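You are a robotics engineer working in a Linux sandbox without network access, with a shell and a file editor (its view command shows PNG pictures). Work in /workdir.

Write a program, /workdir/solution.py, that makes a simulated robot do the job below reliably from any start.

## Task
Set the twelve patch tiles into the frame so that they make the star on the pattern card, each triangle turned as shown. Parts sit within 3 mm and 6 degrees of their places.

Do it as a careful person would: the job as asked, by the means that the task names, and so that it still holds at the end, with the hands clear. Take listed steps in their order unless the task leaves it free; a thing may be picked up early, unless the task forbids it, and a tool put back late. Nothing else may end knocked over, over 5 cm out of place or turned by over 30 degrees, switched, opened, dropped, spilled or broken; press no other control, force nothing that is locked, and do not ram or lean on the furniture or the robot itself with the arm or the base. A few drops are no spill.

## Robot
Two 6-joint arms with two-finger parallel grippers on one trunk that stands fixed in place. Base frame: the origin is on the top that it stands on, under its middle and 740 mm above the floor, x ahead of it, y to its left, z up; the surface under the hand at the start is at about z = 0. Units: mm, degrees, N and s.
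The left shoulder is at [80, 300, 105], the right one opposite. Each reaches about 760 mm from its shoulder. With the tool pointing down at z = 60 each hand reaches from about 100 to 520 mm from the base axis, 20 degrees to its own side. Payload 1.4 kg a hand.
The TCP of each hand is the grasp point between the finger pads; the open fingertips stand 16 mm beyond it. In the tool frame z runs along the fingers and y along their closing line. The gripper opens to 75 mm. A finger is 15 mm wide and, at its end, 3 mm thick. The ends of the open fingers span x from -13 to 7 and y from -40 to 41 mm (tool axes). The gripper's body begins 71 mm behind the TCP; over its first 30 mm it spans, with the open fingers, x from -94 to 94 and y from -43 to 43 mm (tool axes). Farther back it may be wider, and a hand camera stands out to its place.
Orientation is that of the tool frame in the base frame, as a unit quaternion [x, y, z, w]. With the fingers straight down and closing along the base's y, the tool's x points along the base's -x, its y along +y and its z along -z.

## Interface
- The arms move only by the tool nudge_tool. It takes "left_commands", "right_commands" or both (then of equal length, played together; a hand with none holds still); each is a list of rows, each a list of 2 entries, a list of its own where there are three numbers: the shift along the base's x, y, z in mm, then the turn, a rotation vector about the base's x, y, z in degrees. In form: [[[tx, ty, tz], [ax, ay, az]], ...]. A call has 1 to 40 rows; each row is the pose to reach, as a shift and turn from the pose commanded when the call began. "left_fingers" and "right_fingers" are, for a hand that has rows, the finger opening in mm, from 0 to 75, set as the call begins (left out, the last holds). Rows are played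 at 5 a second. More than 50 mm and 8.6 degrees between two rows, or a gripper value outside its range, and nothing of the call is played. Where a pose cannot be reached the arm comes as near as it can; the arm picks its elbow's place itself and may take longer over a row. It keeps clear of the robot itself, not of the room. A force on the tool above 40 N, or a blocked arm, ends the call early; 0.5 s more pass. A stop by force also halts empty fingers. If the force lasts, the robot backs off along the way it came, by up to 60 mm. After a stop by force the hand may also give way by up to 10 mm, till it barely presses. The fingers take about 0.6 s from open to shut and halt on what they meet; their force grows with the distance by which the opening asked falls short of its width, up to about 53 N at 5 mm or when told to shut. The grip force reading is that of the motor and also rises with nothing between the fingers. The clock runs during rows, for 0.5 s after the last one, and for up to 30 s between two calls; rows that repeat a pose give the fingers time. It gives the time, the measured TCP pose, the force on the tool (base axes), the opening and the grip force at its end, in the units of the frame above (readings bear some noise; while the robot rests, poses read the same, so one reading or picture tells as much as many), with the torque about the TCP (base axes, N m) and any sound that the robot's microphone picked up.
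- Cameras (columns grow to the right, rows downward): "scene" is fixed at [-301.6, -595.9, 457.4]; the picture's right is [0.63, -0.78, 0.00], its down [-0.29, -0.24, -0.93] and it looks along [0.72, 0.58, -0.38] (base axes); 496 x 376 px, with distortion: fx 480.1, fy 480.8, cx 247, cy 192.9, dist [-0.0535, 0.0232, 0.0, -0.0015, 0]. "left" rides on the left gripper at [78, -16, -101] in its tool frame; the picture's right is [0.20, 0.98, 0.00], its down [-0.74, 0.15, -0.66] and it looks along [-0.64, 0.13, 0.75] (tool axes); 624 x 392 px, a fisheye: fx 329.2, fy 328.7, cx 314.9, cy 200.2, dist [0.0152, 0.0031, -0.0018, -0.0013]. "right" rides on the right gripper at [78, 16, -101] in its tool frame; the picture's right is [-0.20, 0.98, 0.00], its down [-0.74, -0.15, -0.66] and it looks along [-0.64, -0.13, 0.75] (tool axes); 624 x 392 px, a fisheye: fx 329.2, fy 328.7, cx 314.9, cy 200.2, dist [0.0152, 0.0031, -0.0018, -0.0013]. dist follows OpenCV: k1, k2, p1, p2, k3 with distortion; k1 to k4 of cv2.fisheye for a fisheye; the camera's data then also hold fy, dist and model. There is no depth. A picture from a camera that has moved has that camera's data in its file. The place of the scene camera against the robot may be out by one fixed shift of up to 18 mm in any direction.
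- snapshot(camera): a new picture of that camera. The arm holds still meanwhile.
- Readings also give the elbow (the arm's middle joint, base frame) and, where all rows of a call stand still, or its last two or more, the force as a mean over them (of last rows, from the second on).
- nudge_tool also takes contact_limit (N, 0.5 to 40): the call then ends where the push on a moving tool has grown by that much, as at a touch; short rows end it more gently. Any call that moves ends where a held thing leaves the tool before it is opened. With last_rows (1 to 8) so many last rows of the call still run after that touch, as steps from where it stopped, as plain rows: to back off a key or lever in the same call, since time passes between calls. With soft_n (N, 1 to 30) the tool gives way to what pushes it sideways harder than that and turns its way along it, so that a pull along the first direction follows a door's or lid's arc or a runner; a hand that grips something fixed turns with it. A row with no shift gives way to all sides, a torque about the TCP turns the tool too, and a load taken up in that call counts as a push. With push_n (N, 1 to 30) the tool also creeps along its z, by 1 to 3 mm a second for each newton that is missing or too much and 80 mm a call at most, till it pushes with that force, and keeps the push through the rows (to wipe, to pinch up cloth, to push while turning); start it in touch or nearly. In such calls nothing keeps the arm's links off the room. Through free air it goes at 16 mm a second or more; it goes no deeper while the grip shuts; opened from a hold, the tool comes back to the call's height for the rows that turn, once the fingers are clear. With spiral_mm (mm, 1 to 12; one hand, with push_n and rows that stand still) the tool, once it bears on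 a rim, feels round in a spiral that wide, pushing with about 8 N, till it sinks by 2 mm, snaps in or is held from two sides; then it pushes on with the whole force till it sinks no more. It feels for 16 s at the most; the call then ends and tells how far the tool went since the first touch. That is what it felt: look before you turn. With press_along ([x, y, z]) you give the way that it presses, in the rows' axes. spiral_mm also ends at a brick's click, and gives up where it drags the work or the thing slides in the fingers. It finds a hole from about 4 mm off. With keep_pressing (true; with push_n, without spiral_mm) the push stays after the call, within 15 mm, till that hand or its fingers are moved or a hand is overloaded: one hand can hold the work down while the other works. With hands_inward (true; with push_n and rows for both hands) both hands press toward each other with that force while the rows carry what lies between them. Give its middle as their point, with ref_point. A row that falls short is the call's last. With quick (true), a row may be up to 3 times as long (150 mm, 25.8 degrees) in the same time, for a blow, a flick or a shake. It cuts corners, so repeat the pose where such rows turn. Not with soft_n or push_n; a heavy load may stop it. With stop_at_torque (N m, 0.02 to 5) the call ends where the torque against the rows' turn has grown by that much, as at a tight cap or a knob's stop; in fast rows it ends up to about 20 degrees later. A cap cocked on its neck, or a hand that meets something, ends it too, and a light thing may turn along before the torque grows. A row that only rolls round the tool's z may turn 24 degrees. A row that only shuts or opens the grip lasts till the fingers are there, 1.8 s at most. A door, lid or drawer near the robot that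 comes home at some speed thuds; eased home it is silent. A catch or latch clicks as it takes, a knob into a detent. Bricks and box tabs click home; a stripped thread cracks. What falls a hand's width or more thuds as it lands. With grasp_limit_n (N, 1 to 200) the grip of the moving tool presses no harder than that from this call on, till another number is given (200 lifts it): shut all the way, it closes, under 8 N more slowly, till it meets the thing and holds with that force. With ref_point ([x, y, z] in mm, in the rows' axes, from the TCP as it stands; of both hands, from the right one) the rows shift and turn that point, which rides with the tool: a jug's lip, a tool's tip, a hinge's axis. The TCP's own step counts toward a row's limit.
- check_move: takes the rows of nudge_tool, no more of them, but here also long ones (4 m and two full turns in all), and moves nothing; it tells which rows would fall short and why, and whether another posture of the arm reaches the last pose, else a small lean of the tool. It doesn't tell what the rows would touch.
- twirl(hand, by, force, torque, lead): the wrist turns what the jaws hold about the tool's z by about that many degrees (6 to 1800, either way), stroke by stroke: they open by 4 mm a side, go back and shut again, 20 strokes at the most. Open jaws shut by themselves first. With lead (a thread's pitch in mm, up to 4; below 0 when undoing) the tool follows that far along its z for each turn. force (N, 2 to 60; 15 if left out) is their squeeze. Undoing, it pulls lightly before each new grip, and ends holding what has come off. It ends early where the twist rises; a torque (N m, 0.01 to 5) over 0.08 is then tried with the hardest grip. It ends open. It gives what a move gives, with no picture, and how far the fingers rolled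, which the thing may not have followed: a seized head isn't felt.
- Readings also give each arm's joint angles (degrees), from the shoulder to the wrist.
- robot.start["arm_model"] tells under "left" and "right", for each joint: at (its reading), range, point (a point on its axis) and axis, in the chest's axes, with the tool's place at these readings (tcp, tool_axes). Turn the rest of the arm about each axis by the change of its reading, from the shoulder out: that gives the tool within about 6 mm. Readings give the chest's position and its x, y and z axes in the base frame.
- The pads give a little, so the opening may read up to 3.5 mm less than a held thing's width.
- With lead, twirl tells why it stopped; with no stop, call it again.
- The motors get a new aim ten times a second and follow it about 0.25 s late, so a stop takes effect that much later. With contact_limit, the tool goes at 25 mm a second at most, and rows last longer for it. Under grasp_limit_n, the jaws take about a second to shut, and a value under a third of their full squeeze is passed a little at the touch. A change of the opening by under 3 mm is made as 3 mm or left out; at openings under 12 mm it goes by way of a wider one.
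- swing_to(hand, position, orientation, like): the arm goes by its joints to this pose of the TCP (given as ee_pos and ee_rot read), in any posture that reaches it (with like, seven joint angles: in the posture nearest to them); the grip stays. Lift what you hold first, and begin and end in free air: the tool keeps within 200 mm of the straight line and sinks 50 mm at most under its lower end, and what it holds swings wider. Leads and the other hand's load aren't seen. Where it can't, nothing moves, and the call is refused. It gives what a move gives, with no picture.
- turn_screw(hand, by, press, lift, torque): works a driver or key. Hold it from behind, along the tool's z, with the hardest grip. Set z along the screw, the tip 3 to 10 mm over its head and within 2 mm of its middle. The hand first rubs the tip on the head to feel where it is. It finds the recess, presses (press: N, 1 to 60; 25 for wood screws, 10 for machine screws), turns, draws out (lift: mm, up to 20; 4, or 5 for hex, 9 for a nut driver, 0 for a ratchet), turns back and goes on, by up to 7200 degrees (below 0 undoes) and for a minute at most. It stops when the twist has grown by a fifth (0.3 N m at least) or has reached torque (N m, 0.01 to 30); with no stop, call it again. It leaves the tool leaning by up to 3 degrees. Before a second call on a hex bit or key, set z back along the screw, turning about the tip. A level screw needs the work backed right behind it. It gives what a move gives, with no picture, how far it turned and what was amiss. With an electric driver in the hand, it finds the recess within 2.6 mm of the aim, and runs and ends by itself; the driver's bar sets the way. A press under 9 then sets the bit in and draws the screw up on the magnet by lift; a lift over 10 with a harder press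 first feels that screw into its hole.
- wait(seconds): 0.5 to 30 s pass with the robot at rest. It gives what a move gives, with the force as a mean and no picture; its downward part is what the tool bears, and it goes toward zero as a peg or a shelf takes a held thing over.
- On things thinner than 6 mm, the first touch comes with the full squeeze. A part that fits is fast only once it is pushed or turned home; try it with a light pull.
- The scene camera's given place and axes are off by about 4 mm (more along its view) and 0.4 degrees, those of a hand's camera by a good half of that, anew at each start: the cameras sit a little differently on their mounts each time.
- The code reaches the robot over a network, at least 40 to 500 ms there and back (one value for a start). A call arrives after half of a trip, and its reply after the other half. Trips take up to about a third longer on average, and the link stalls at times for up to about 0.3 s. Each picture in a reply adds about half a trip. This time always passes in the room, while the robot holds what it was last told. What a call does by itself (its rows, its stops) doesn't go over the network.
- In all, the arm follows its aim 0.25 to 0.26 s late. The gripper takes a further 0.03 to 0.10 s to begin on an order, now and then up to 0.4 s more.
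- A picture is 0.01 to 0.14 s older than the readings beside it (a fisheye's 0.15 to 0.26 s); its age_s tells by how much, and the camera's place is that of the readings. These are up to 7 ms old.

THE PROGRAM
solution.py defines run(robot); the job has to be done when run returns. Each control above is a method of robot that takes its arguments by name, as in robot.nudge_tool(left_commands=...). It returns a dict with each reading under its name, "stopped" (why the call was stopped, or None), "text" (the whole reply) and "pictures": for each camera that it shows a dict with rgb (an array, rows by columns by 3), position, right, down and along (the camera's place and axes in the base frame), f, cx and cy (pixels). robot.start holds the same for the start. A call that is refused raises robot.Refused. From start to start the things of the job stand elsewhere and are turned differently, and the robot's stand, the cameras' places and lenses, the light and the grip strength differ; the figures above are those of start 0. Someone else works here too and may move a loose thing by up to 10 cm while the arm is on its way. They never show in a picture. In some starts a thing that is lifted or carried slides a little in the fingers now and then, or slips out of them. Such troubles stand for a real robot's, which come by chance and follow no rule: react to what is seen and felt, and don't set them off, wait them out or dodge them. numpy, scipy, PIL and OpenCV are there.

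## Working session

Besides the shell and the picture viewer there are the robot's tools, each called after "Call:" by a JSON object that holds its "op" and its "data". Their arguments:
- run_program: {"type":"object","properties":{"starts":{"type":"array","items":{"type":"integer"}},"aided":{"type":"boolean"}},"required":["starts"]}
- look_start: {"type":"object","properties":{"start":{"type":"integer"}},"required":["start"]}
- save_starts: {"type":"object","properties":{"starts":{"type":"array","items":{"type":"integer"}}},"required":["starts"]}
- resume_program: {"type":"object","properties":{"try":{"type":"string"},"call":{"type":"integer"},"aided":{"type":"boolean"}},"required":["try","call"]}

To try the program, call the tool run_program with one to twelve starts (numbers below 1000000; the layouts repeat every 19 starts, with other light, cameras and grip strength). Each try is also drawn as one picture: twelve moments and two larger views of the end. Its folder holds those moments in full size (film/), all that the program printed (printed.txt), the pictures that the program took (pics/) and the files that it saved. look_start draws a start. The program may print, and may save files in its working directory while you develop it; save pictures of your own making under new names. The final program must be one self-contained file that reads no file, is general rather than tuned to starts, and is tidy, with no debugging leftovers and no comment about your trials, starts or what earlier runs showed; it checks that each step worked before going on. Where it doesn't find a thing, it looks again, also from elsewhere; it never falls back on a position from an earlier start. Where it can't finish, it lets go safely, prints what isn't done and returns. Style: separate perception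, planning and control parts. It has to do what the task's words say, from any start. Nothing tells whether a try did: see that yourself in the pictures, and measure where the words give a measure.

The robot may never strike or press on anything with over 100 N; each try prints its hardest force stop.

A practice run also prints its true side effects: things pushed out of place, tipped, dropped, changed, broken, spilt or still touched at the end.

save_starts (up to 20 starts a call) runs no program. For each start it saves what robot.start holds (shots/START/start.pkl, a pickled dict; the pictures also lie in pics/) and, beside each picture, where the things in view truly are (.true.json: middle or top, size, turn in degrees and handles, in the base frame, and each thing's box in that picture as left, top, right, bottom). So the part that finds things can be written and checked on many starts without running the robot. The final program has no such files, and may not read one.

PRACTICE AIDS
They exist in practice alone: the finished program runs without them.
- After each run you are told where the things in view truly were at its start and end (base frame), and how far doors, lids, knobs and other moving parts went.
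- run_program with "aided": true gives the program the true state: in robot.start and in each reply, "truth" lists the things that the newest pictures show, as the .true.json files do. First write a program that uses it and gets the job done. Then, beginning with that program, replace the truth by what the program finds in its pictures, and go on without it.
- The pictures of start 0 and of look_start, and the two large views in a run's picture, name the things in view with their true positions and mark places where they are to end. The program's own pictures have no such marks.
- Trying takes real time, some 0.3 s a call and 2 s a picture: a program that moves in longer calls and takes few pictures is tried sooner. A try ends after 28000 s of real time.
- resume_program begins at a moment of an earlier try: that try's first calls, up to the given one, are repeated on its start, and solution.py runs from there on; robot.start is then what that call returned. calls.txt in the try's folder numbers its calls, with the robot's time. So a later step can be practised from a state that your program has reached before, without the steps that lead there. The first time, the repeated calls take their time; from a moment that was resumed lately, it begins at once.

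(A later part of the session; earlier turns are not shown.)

```bash
cd /workdir && ls && wc -l src/* && cat src/a_*.py src/b_*.py
```

```text
__pycache__
dev
pics
runs
shots
solution.py
src
start0
  179 src/a_geometry.py
  229 src/b_view.py
  118 src/c_calibration.py
   51 src/d_frame.py
  123 src/e_tiles.py
   85 src/f_card.py
  135 src/g_world.py
  170 src/j_plan.py
   16 src/k_insert.py
  109 src/m_hand.py
  265 src/z_job.py
 1480 total
"""Sets twelve patch tiles into their frame as the pattern card shows.

Parts: geometry and kinematics, perception, planning, control, and the job.
Lengths are in mm, angles in degrees and forces in N.
"""
import copy
import itertools
from dataclasses import dataclass, field

import cv2
import numpy as np
from scipy.optimize import linear_sum_assignment
from scipy.spatial.transform import Rotation

# =============================================================================
# Geometry and kinematics
# =============================================================================

BOARD_Z = 8.0           # top of the work board
TILE = 45.0             # side of a tile
TILE_HEIGHT = 19.0
OUTLINE = 44.8          # side of a tile's top as its rounded edges show it
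FRAME = 260.0           # side of the frame
PITCH = 60.0            # from pocket to pocket
POCKET = 46.5           # side of a pocket
RIM = 16.0              # top of the frame above its foot
FLOOR = 10.0            # floor of a pocket above the frame's foot
FINGER_TIP = 16.0       # fingertips beyond the TCP

X, Y, Z = np.eye(3)
SIDES = np.array([X, Y, -X, -Y])
TOOL_DOWN = np.diag([-1.0, 1.0, -1.0])
CORNERS = [(i, j) for i in (0, 3) for j in (0, 3)]
CELLS = [c for c in itertools.product(range(4), repeat=2) if c not in CORNERS]


def turn(vector):
    """Rotation matrices for rotation vectors."""
    vector = np.asarray(vector, float)
    matrix = Rotation.from_rotvec(vector.reshape(-1, 3), degrees=True).as_matrix()
    return matrix.reshape(vector.shape[:-1] + (3, 3))


def turn_vector(matrix):
    """Rotation vectors for rotation matrices."""
    vector = Rotation.from_matrix(matrix.reshape(-1, 3, 3)).as_rotvec(degrees=True)
    return vector.reshape(matrix.shape[:-2] + (3,))


def wrap(angle, period=360.0):
    return (angle + period / 2) % period - period / 2


def norm(vectors):
    return np.linalg.norm(vectors, axis=-1)


def unit(vectors):
    return vectors / np.maximum(norm(vectors), 1e-9)[..., None]


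class Pose:
    """A rigid transform: position p and rotation matrix R."""

    def __init__(self, p=(0, 0, 0), R=np.eye(3)):
        self.p, self.R = np.array(p, float), np.array(R, float)

    @staticmethod
    def level(p, yaw):
        return Pose(p, turn(yaw * Z))

    def __matmul__(self, other):
        return Pose(self.place(other.p), self.R @ other.R)

    def inverse(self):
        return Pose(-self.p @ self.R, self.R.T)

    def place(self, points):
        """From this pose's own axes to the outer ones."""
        return np.asarray(points) @ self.R.T + self.p

    def local(self, points):
        """From the outer axes to this pose's own."""
        return (np.asarray(points) - self.p) @ self.R

    def shifted(self, shift):
        return Pose(self.p + shift, self.R)

    def moved(self, twist):
        """Shifted by twist[:3] and turned about its own origin by twist[3:]."""
        return Pose(self.p + twist[:3], turn(twist[3:]) @ self.R)

    def minus(self, other):
        """The twist that moves `other` here."""
        return np.r_[self.p - other.p, turn_vector(self.R @ other.R.T)]

    @property
    def yaw(self):
        return np.degrees(np.arctan2(self.R[1, 0] - self.R[0, 1], self.R[0, 0] + self.R[1, 1]))

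    @property
    def tilt(self):
        return np.degrees(np.arccos(np.clip(self.R[2, 2], -1, 1)))


def cell_centre(cell, height=0.0):
    return np.array([(cell[0] - 1.5) * PITCH, (cell[1] - 1.5) * PITCH, height])


def seated(cell, turns=0):
    """The pose, in the frame's axes, of a tile that sits in a pocket; its origin is the middle of its top."""
    return Pose.level(cell_centre(cell, FLOOR + TILE_HEIGHT), 90 * turns)


def over_frame(frame, point, border=0.0):
    return np.abs(frame.local(point)[:2]).max() < FRAME / 2 + border


def pointing_down(position, yaw, pitch=0.0):
    """A tool pose; with a positive pitch the fingers point away from the camera's side."""
    return Pose(position, turn(yaw * Z) @ turn(-pitch * Y) @ TOOL_DOWN)


class Kinematics:
    """One arm's joints as the robot describes them; works on whole batches."""

    def __init__(self, start, side):
        model, chest = start["arm_model"][side], np.array(start["chest position"])
        self.used = norm(np.array(model["axis"])) > 0.5
        self.home = np.array(model["at"])[self.used]
        self.limits = np.array(model["range"])[self.used]
        self.points = np.array(model["point"])[self.used] + chest
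        self.axes = unit(np.array(model["axis"])[self.used])
        self.tool = Pose(model["tcp"] + chest, turn(turn_vector(np.array(model["tool_axes"]).T)))

    def chain(self, q):
        """The tool's position and rotation, and each joint's point and axis."""
        turns = turn((q - self.home)[..., None] * self.axes)
        R, shift = np.broadcast_to(np.eye(3), q.shape[:-1] + (3, 3)), np.zeros(q.shape[:-1] + (3,))
        points, axes = [], []
        for j, point in enumerate(self.points):
            points.append(R @ point + shift)
            axes.append(R @ self.axes[j])
            R = R @ turns[..., j, :, :]
            shift = points[-1] - R @ point
        return R @ self.tool.p + shift, R @ self.tool.R, np.stack(points, -2), np.stack(axes, -2)

    def pose(self, q):
        return Pose(*self.chain(q)[:2])

    @staticmethod
    def jacobian(p, points, axes):
        """Twist at p for each degree of each joint."""
        shifts = np.radians(np.cross(axes, p[..., None, :] - points))
        return np.concatenate([shifts, axes], -1).swapaxes(-1, -2)

    def solve(self, poses):
        """Joint angles for each pose; NaN where the arm is too short."""
        p, R = np.array([a.p for a in poses]), np.array([a.R for a in poses])
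        q = np.tile(self.home, (len(poses), 1))
        weight = np.array([1, 1, 1, 3, 3, 3.0])
        for _ in range(30):
            at_p, at_R, points, axes = self.chain(q)
            miss = np.concatenate([p - at_p, turn_vector(R @ at_R.swapaxes(1, 2))], 1) * weight
            if norm(miss).max() < 0.01:
                break
            J = self.jacobian(at_p, points, axes) * weight[:, None]
            Jt = J.swapaxes(1, 2)
            step = np.linalg.solve(Jt @ J + 0.01 * np.eye(6), Jt @ miss[..., None])[..., 0]
            q = q + step / np.maximum(np.abs(step).max(1, keepdims=True) / 20, 1)
        q[norm(miss) > 0.2] = np.nan
        return wrap(q)

    def margin(self, q):
        """How far the joints stay from their nearest end."""
        room = np.minimum(q - self.limits[:, 0], self.limits[:, 1] - q).min(-1)
        return np.where(np.isnan(room), -90.0, room)


# =============================================================================
# Perception: pictures and edge fitting
# =============================================================================

# Outline of the two open fingers in the left tool's axes; the right hand is its mirror image.
FINGER_OUTLINES = (
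    (-1, [(9, -39, 10), (4.5, -37.5, 14), (-48, -37.5, -51), (-16, -52, -72), (4.5, -62, -62),
          (5.5, -61.5, -53), (13, -43, -17)]),
    (1, [(5.5, 39, 18.5), (-4, 37.5, 16), (-45, 37.5, -37), (14, 54, -73), (14, 53.5, -55), (8, 45, -18.5)]),
)
BODY_ROW = 0.83         # below this share of its height a hand picture shows the gripper's body

# Colour differences that rise across the different kinds of edge.
BRIGHTER = np.array([1, 1, 1]) / 3
BLUER = np.array([-1.0, 0, 1])
REDDER = np.array([1.0, -1, 0])
YELLOWER = np.array([0, 1.0, -1])


def sample(image, pixels):
    """Bilinear values of an image at pixel positions of any shape."""
    flat = pixels.reshape(-1, 2).astype(np.float32)
    grid = np.resize(flat, (len(flat) // 1024 + 1, 1024, 2))
    values = cv2.remap(image, grid, None, cv2.INTER_LINEAR, borderMode=cv2.BORDER_REPLICATE)
    channels = image.shape[2:]
    return values.reshape((-1,) + channels)[:len(flat)].reshape(pixels.shape[:-1] + channels)


class View:
    """A picture of a hand's fisheye camera, and which of its pixels the gripper hides."""

    def __init__(self, picture, mount, opening):
        self.rgb = picture["rgb"].astype(np.float32)
        self.focal = np.array([picture["f"], picture["fy"]])
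        self.centre = np.array([picture["cx"], picture["cy"]])
        self.bend = np.r_[np.array(picture["dist"])[::-1], 1.0]
        self.size = np.array(self.rgb.shape[1::-1])
        self.hidden = self._gripper_mask(mount, opening)

    def _gripper_mask(self, mount, opening):
        mask = np.zeros(self.rgb.shape[:2], np.uint8)
        mirror = np.array([1, -np.sign(mount.p[1]), 1])
        steps = np.linspace(0, 1, 6)[:, None, None]
        for side, outline in FINGER_OUTLINES:
            corners = (np.array(outline) - side * Y * (75 - opening) / 2) * mirror
            points = (corners + steps * (np.roll(corners, -1, 0) - corners)).swapaxes(0, 1)
            cv2.fillPoly(mask, [self.project(mount.local(points.reshape(-1, 3))).astype(np.int32)], 1)
        columns = (self.size[0] * np.array([0.15, 0.85])).astype(int)
        mask[int(BODY_ROW * self.size[1]):, columns[0]:columns[1]] = 1
        mask = cv2.dilate(mask, cv2.getStructuringElement(cv2.MORPH_ELLIPSE, (11, 11)))
        mask[:2] = mask[-2:] = mask[:, :2] = mask[:, -2:] = 1
        return mask

    def project(self, points):
        """Pixels of points given in the camera's axes."""
        radius = np.maximum(norm(points[..., :2]), 1e-9)
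        angle = np.minimum(np.arctan2(radius, points[..., 2]), 1.5)
        bent = angle * np.polyval(self.bend, angle ** 2)
        return points[..., :2] * (bent / radius)[..., None] * self.focal + self.centre

    def rays(self, pixels):
        """Unit rays of pixels, in the camera's axes."""
        flat = (np.asarray(pixels, float) - self.centre) / self.focal
        angle = bent = np.maximum(norm(flat), 1e-9)
        for _ in range(4):
            angle = bent / np.polyval(self.bend, angle ** 2)
        return np.concatenate([flat * (np.sin(angle) / bent)[..., None], np.cos(angle)[..., None]], -1)

    def shows(self, pixels):
        return sample(self.hidden, pixels) == 0

    def unmasked(self):
        """The same view for things that lie before the fingers."""
        view = copy.copy(self)
        view.hidden = np.pad(np.zeros_like(self.hidden)[2:-2, 2:-2], 2, constant_values=1)
        return view

    def colours(self, points):
        """The colours at points given in the camera's axes, and which of them are in sight."""
        pixels = self.project(points)
        return sample(self.rgb, pixels), self.shows(pixels) & (points[..., 2] > 0)


class Map:
    """A square of a plane as a view shows it, seen squarely; `plane` is in the camera's axes."""

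    def __init__(self, view, plane, half, step):
        self.plane, self.step = plane, step
        ticks = np.arange(-half, half + step / 2, step)
        self.points = np.stack(np.meshgrid(ticks, ticks, [0.0], indexing="ij"), -1)[:, :, 0]
        seen = plane.place(self.points)
        self.rgb, self.shown = view.colours(seen)
        self.shown &= np.abs(unit(seen) @ plane.R[:, 2]) > 0.4

    def window(self, half, yaw):
        """The points of a filter's window, in the axes of a thing with this yaw."""
        ticks = np.arange(-round(half / self.step), round(half / self.step) + 1) * self.step
        return np.stack(np.meshgrid(ticks, ticks, [0.0], indexing="ij"), -1)[:, :, 0] @ turn(yaw * Z)

    def match(self, values, kernel):
        return cv2.filter2D((values * self.shown).astype(np.float32), -1, kernel.astype(np.float32),
                            borderType=cv2.BORDER_CONSTANT)

    def peaks(self, scores, yaws, floor, apart):
        """Poses at which the scores, one layer a yaw, are highest; the best comes first."""
        best, poses = np.max(scores, 0), []
        while best.max() > floor:
            at = np.unravel_index(best.argmax(), best.shape)
            yaw = yaws[np.argmax([layer[at] for layer in scores])]
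            poses.append(self.plane @ Pose.level(self.points[at], yaw))
            best[norm(self.points - self.points[at]) < apart] = floor
        return poses


@dataclass
class Edges:
    """Points on a thing's edges, in its own axes."""
    points: np.ndarray
    along: np.ndarray       # the edge's direction
    across: np.ndarray      # the way in which `rise` is expected
    rise: np.ndarray        # the colour difference that rises across the edge
    weight: np.ndarray

    @staticmethod
    def line(middle, along, half, count, across, rise, weight=1.0):
        points = middle + np.linspace(-half, half, count)[:, None] * along
        return Edges(points, *(np.tile(v, (count, 1)) for v in (along, across, rise)), np.full(count, weight))

    @staticmethod
    def join(parts):
        return Edges(*(np.concatenate(values) for values in zip(*(vars(p).values() for p in parts))))

    def where(self, chosen):
        return Edges(*(values[chosen] for values in vars(self).values()))

    def placed(self, pose):
        return Edges(pose.place(self.points), self.along @ pose.R.T, self.across @ pose.R.T, self.rise, self.weight)


def behind_tiles(points, eye, tiles):
    """Which points a tile hides from the eye."""
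    hidden = np.zeros(len(points), bool)
    half = np.array([TILE, TILE, TILE_HEIGHT]) / 2 + 0.8
    for tile in tiles:
        start = tile.local(eye) + Z * TILE_HEIGHT / 2
        way = tile.local(points) + Z * TILE_HEIGHT / 2 - start
        way[np.abs(way) < 1e-9] = 1e-9
        ends = np.stack([(-half - start) / way, (half - start) / way])
        enter, leave = ends.min(0).max(1), ends.max(0).min(1)
        hidden |= (enter < leave) & (enter < 1 - 6 / norm(way))
    return hidden


def find_edges(view, edges, reach):
    """Looks up to `reach` pixels to either side of edges given in the camera's axes.

    Returns the pixel found for each point, the normal in the picture, whether the
    point is in sight and whether an edge was found there.
    """
    pixels = view.project(edges.points)
    along = unit(view.project(edges.points + 0.5 * edges.along) - pixels)
    normal = np.stack([-along[:, 1], along[:, 0]], 1)
    normal *= np.sign(((view.project(edges.points + 0.5 * edges.across) - pixels) * normal).sum(1))[:, None]
    stride = 0.5 if reach < 10 else 1.0
    steps = np.arange(-reach - 1.5, reach + 1.51, stride)
    line = pixels[:, None] + steps[:, None] * normal[:, None]
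    colours = sum(sample(view.rgb, line + k * along[:, None]) for k in (-1.5, 0, 1.5)) / 3
    value = (colours * edges.rise[:, None]).sum(2) / (colours.mean((1, 2))[:, None] + 15)
    shown = view.shows(line)
    slope = (value[:, 3:] - value[:, :-3]) * (shown[:, 3:] & shown[:, :-3])
    offsets = (steps[3:] + steps[:-3]) / 2
    peak = (slope[:, 1:-1] >= slope[:, :-2]) & (slope[:, 1:-1] > slope[:, 2:])
    score = slope[:, 1:-1] * peak * np.exp(-0.5 * (offsets[1:-1] / reach) ** 2)
    best, rows = score.argmax(1) + 1, np.arange(len(pixels))
    before, top, after = slope[rows, best - 1], slope[rows, best], slope[rows, best + 1]
    offset = offsets[best] + stride * np.clip((after - before) / np.maximum(2 * (2 * top - before - after), 1e-6), -1, 1)
    in_sight = view.shows(pixels)
    return pixels + offset[:, None] * normal, normal, in_sight, in_sight & (score.max(1) > 0.03)


@dataclass
class Fit:
    """A thing's pose in the camera's axes, as its edges tell it."""
    pose: Pose
    information: np.ndarray     # of the edges alone, about a twist of the pose
    matched: int                # edge points that lie where the pose puts them
    in_sight: int

    @property
    def share(self):
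        return self.matched / max(self.in_sight, 1)

    @property
    def covariance(self):
        return np.linalg.inv(self.information + 1e-6 * np.eye(6)) + np.diag([0.1] * 3 + [0.04] * 3) ** 2


def fit_edges(view, model, start, prior, covariance, reaches):
    """Fits a pose, in the camera's axes, to the picture, searching ever more narrowly.

    `model(pose, reach)` gives the edges to look for; `prior` and `covariance` tell
    where the thing is expected.
    """
    pose, stiffness = start, np.linalg.inv(covariance)
    for reach in reaches:
        edges = model(pose, reach)
        target, normal, in_sight, found = find_edges(view, edges.placed(pose), reach)
        points, target, normal = edges.points[found], target[found], normal[found]
        if len(points) < 10:
            return Fit(pose, np.zeros((6, 6)), 0, in_sight.sum())
        for scale in reach * np.array([0.6, 0.4, 0.25, 0.25]):
            at = pose.place(points)
            pixels = view.project(at)
            miss = ((pixels - target) * normal).sum(1)
            slope = np.stack([((view.project(at + 0.1 * axis) - pixels) * normal).sum(1) / 0.1 for axis in (X, Y, Z)], 1)
            J = np.hstack([slope, np.radians(np.cross(at - pose.p, slope))])
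            weight = edges.weight[found] / (1 + (miss / scale) ** 2) / (1.5 * scale) ** 2
            information = (J.T * weight) @ J
            pull = (J.T * weight) @ miss + stiffness @ pose.minus(prior)
            pose = pose.moved(-np.linalg.solve(information + stiffness, pull))
    return Fit(pose, information, (np.abs(miss) < 1.0).sum(), in_sight.sum())


def spread(axes, shifts, turns):
    """Covariance of a twist with these deviations along and about the given axes."""
    both = np.kron(np.eye(2), axes)
    return (both * np.r_[shifts, turns] ** 2) @ both.T
```

```bash
cd /workdir && cat src/c_*.py src/d_*.py src/e_*.py
```

```text
# =============================================================================
# Perception: where the hands truly are
# =============================================================================

class Calibration:
    """A Kalman filter on how far each hand is from its reading, and on the frame's place.

    Every picture in which the frame is found improves both.
    """
    OFFSET, GAIN, PLAY = slice(0, 6), slice(6, 12), slice(12, 18)   # of the joints
    FOOT, MOUNT = slice(18, 24), slice(24, 30)                      # of the arm and of its camera
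    PLAY_SPREAD = np.array([0.2, 0.15, 0.15, 0.25, 0.3, 0.2])
    ARM_SPREAD = np.r_[[2.0] * 6, [0.01] * 6, PLAY_SPREAD, 4, 4, 2.5, [0.2] * 3, [1.0] * 3, [0.3] * 3]
    FRAME_PART = slice(60, 64)                                      # x, y, z and yaw

    def __init__(self, kinematics, mounts):
        self.kinematics, self.mounts = kinematics, mounts
        self.part = {side: slice(30 * i, 30 * i + 30) for i, side in enumerate(kinematics)}
        self.joints = {side: arm.home for side, arm in kinematics.items()}
        self.state = np.zeros(64)
        self.covariance = np.diag(np.r_[self.ARM_SPREAD, self.ARM_SPREAD, np.ones(4)] ** 2)

    @property
    def frame(self):
        values = self.state[self.FRAME_PART]
        return Pose.level(values[:3], values[3])

    def set_frame(self, pose):
        self.state[self.FRAME_PART] = np.r_[pose.p, pose.yaw]
        self.covariance[self.FRAME_PART] = self.covariance[:, self.FRAME_PART] = 0
        self.covariance[self.FRAME_PART, self.FRAME_PART] = np.diag([30.0, 30, 1, 8]) ** 2

    def loosen_frame(self, shift, yaw):
        """The frame may have been pushed by about so much."""
        self.covariance[self.FRAME_PART, self.FRAME_PART] += np.diag([shift, shift, 0, yaw]) ** 2

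    def follow(self, side, joints):
        """What was learnt about the joints' play fades as they move on."""
        keep = np.exp(-np.abs(joints - self.joints[side]) / 8.0)
        index = np.arange(64)[self.part[side]][self.PLAY]
        self.state[index] *= keep
        self.covariance[index] *= keep[:, None]
        self.covariance[:, index] *= keep
        self.covariance[index, index] += self.PLAY_SPREAD ** 2 * (1 - keep ** 2)
        self.joints[side] = joints

    def _joint_error(self, side, joints):
        own = self.state[self.part[side]]
        return own[self.OFFSET] + own[self.GAIN] * (joints - self.kinematics[side].home) + own[self.PLAY]

    def _foot(self, side):
        """The move of the whole arm on its stand."""
        foot = Pose(self.kinematics[side].points[0])
        return foot.moved(self.state[self.part[side]][self.FOOT]) @ foot.inverse()

    def mount(self, side):
        return self.mounts[side].moved(self.state[self.part[side]][self.MOUNT])

    def true_tool(self, side, reading):
        """Where the tool is when it reads so, at the present joint angles."""
        arm, joints = self.kinematics[side], self.joints[side]
        true = arm.pose(joints + self._joint_error(side, joints))
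        return self._foot(side) @ true @ arm.pose(joints).inverse() @ reading

    def joints_for(self, side, poses):
        """The joint readings at which the tool truly takes these poses."""
        back = self._foot(side).inverse()
        true = self.kinematics[side].solve([back @ pose for pose in poses])
        return true - self._joint_error(side, true - self._joint_error(side, true))

    def poses_at(self, side, joints):
        """Where the tool truly is at these joint readings."""
        p, R, _, _ = self.kinematics[side].chain(joints + self._joint_error(side, joints))
        foot = self._foot(side)
        return [foot @ Pose(*both) for both in zip(p, R)]

    def camera(self, side, reading):
        return self.true_tool(side, reading) @ self.mount(side)

    def _frame_seen(self, side, reading):
        """The frame in the camera's axes, and how that changes with the state."""
        arm, joints = self.kinematics[side], self.joints[side]
        tool, frame = self.true_tool(side, reading), self.frame
        camera = tool @ self.mount(side)
        _, _, points, axes = arm.chain(joints + self._joint_error(side, joints))
        by_joint = arm.jacobian(frame.p, points, axes)

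        def by_twist(origin, axes):
            shifts = np.vstack([axes, np.zeros((3, 3))])
            return np.hstack([shifts, arm.jacobian(frame.p, np.tile(origin, (3, 1)), axes.T)])

        slope = np.zeros((6, 64))
        slope[:, self.part[side]] = -np.hstack([by_joint, by_joint * (joints - arm.home), by_joint,
                                                by_twist(arm.points[0], np.eye(3)), by_twist(camera.p, tool.R)])
        slope[:, self.FRAME_PART] = np.eye(6)[:, [0, 1, 2, 5]]
        return camera.inverse() @ frame, np.kron(np.eye(2), camera.R.T) @ slope

    def expect_frame(self, side, reading):
        pose, slope = self._frame_seen(side, reading)
        return pose, slope @ self.covariance @ slope.T + np.diag([0.3] * 3 + [0.08] * 3) ** 2

    def surprise(self, side, reading, fit):
        """By how many standard deviations a fit of the frame differs from what was expected."""
        pose, covariance = self.expect_frame(side, reading)
        miss = fit.pose.minus(pose)
        return np.sqrt(miss @ np.linalg.solve(covariance + fit.covariance, miss))

    def learn(self, side, reading, fit):
        """Takes in a fit of the frame."""
        noise, before = fit.covariance, self.state.copy()
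        for _ in range(3):
            pose, slope = self._frame_seen(side, reading)
            gain = self.covariance @ slope.T @ np.linalg.inv(slope @ self.covariance @ slope.T + noise)
            self.state = before + gain @ (fit.pose.minus(pose) + slope @ (self.state - before))
        keep = np.eye(64) - gain @ slope
        self.covariance = keep @ self.covariance @ keep.T + gain @ noise @ gain.T


# =============================================================================
# Perception: the frame
# =============================================================================

CORNER_TOP = 27.3       # height of the outline of the plain corner patches above the frame's foot


def frame_edges(eye, empty_cells, tiles, fine):
    """The frame's edges in sight of an eye; `eye` and `tiles` are in the frame's axes."""
    parts = []
    for out in SIDES:
        along, beyond = np.cross(Z, out), eye @ out - FRAME / 2
        parts.append(Edges.line(out * FRAME / 2 + Z * RIM * (beyond < 0), along, FRAME / 2 - 5, 50, out, -YELLOWER,
                                1.0 if beyond < 0 else 0.4))
        if fine and beyond > 25:
            parts.append(Edges.line(out * FRAME / 2 + Z * RIM, along, FRAME / 2 - 5, 50, out, -BRIGHTER))
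        for cell in CORNERS:
            if (eye - cell_centre(cell)) @ out < TILE / 2 - 3:
                parts.append(Edges.line(cell_centre(cell, CORNER_TOP) + out * OUTLINE / 2, along, 18, 8, out, -BLUER))
            elif not fine:
                parts.append(Edges.line(cell_centre(cell, RIM) + out * TILE / 2, along, 18, 8, out, -BLUER, 0.5))
        if fine:
            parts += [Edges.line(cell_centre(cell, RIM) + out * POCKET / 2, along, 19, 8, out, BRIGHTER)
                      for cell in empty_cells]
    edges = Edges.join(parts)
    corners = [seated(cell) for cell in CORNERS]
    on_top = edges.points[:, 2] > RIM
    return edges.where(~behind_tiles(edges.points, eye, tiles) & (on_top | ~behind_tiles(edges.points, eye, corners)))


def fit_frame(view, expected, covariance, empty_cells, tiles):
    """Finds the frame near where it is expected; `tiles` are in the camera's axes."""
    def model(pose, reach):
        back = pose.inverse()
        return frame_edges(back.p, empty_cells, [back @ tile for tile in tiles], fine=reach < 10)

    return fit_edges(view, model, expected, expected, covariance, (35, 25, 15, 8, 5, 3, 2))


def find_frames(view, camera):
    """Rough poses, in the camera's axes, of pale squares of the frame's size on the purple board."""
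    area = Map(view, camera.inverse() @ Pose([camera.p[0] + 150, camera.p[1], BOARD_Z + RIM]), 480, 6)
    board = area.rgb[..., 1] < 0.435 * (area.rgb[..., 0] + area.rgb[..., 2])
    yaws, scores = np.arange(-45, 45, 5), []
    for yaw in yaws:
        out = np.abs(area.window(230, yaw)).max(-1) - FRAME / 2
        around, inside = (out > 0) & (out < 25), out < 0
        scores.append(area.match(board, around / around.sum() - 2 * inside / inside.sum()))
    return area.peaks(scores, yaws, 0.15, 40)[:4]


# =============================================================================
# Perception: tiles
# =============================================================================

COLOURS = ("blue", "red")
PRINT = 44.2            # side of the dark triangle
ROUNDING = 1.0          # a tile's outline lies so far below its top


@dataclass(eq=False)
class Tile:
    """The pose's origin is the middle of the top; the dark triangle has the corner (+x, +y)."""
    colour: str
    pose: Pose
    distance: float = np.inf    # from how far it was seen
    seat: tuple = None          # the cell and the quarter turns, if it sits in a pocket


def dark_print(rgb, colour):
    """Which of these picture colours are those of a dark triangle."""
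    r, g, b = np.moveaxis(rgb, -1, 0)
    light = rgb.mean(-1) + 15
    if colour == "red":
        return r - np.maximum(g, b) > 0.62 * light
    return (b - r > 0.36 * light) & (g - r > 0.06 * light) & (b - g > 0.12 * light)


def inset(points):
    """How far points of a tile's top lie inside its dark triangle."""
    x, y = points[..., 0], points[..., 1]
    return np.minimum((x + y) / np.sqrt(2), TILE / 2 - np.maximum(x, y))


def find_triangles(area, colour):
    """Rough poses of the dark triangles on a map."""
    dark = dark_print(area.rgb, colour) & area.shown
    if dark.sum() * area.step ** 2 < 300:
        return []
    yaws, scores = np.arange(0, 360, 15), []
    for yaw in yaws:
        depth = inset(area.window(40, yaw))
        inside = depth > 0
        scores.append(area.match(dark, (inside - 1.0 * (depth > -8) * (depth < -1.5)) / inside.sum()))
    return area.peaks(scores, yaws, 0.45, 32)


def tile_edges(colour, eye, on_frame, with_foot):
    """A tile's edges in sight of an eye in the tile's axes."""
    dark = BLUER if colour == "blue" else REDDER
    ground = np.array([0.5, 0, -1.0]) if on_frame else -Y
    parts = [Edges.line(0 * Z, unit(X - Y), 26, 20, unit(X + Y), dark)]
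    for out in SIDES:
        along, beyond = np.cross(Z, out), eye @ out - TILE / 2
        if out.sum() > 0:
            parts.append(Edges.line(out * PRINT / 2 - Z * ROUNDING, along, 17, 14, out, -dark))
        elif colour == "red" or beyond < 0:
            rise = -YELLOWER if colour == "red" else ground
            parts.append(Edges.line(out * OUTLINE / 2 - Z * ROUNDING, along, 17, 14, out, rise, 0.5))
        if with_foot and beyond > 0.2 * eye[2]:
            parts.append(Edges.line(out * OUTLINE / 2 - Z * (TILE_HEIGHT - ROUNDING), along, 17, 10, out, ground, 0.5))
    return Edges.join(parts)


def looks_like_tile(view, pose, colour):
    """The share of the top that is in sight; 0 if its colours are not a tile's."""
    ticks = np.linspace(-19, 19, 12)
    points = np.array([(x, y, 0) for x in ticks for y in ticks if x + y > 4])
    (dark, dark_shown), (light, light_shown) = (view.colours(pose.place(sign * points)) for sign in (1, -1))
    if dark_shown.mean() < 0.5 or light_shown.mean() < 0.25:
        return 0.0
    dark, light = dark[dark_shown], light[light_shown]
    right = (dark_print(dark, colour).mean() > 0.55 and dark_print(light, colour).mean() < 0.1
             and np.median(light[:, 1]) > 1.4 * np.median(dark[:, 1]))
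    return right * (dark_shown.mean() + light_shown.mean()) / 2


def fit_tile(view, colour, start, prior, covariance, on_frame, with_foot, reaches=(9, 6, 4, 2.5, 2)):
    """The pose of a tile near `start`, in the camera's axes, or None."""
    fit = fit_edges(view, lambda pose, _: tile_edges(colour, pose.inverse().p, on_frame, with_foot),
                    start, prior, covariance, reaches)
    sound = fit.matched >= 32 and fit.share > 0.72 and looks_like_tile(view, fit.pose, colour) > 0.6
    return fit.pose if sound else None


def find_tiles(view, camera, frame):
    """The tiles that lie in sight, in the base's axes."""
    ahead = camera.p + 150 * camera.R[:, 2]
    area = Map(view, camera.inverse() @ Pose([ahead[0], ahead[1], BOARD_Z + TILE_HEIGHT + 5]), 300, 2.5)
    tiles = []
    for colour in COLOURS:
        for rough in find_triangles(area, colour):
            on_frame = over_frame(frame, camera.place(rough.p))
            pose = fit_tile(view, colour, rough, rough, spread(rough.R, (8, 8, 10), (8, 8, 10)), on_frame, False)
            if pose and not on_frame:
                pose = fit_tile(view, colour, pose, pose, spread(pose.R, (8, 8, 10), (8, 8, 10)), False, True,
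                                (4, 2.5, 2)) or pose
            if pose:
                tiles.append(Tile(colour, camera @ pose, norm(pose.p)))
    return tiles


def find_held_tile(view, mount, held, on_frame):
    """The pose, in the camera's axes, of the tile between the fingers, or None."""
    view, back = view.unmasked(), mount.inverse()
    prior, covariance = back @ held.pose, spread(back.R, (8, 1.5, 8), (0.7, 12, 0.7))
    pose = fit_tile(view, held.colour, prior, prior, covariance, on_frame, True, (14, 9, 6, 4, 2.5, 2))
    if pose is None:
        for rough in find_triangles(Map(view, prior, 60, 2.0), held.colour):
            pose = pose or fit_tile(view, held.colour, rough, prior, covariance, on_frame, True,
                                    (20, 14, 9, 6, 4, 2.5, 2))
    return pose


def plainly_gone(view, tile, camera, others):
    """Whether the picture shows a tile's place without its dark triangle."""
    ticks = np.linspace(-16, 16, 7)
    points = tile.pose.place([(x, y, 0) for x in ticks for y in ticks if x + y > 4])
    rgb, shown = view.colours(camera.local(points))
    shown &= ~behind_tiles(points, camera.p, others)
    near = norm(tile.pose.p - camera.p) < 300 and unit(tile.pose.local(camera.p))[2] > 0.5
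    return near and shown.mean() > 0.9 and dark_print(rgb, tile.colour).mean() < 0.2
```

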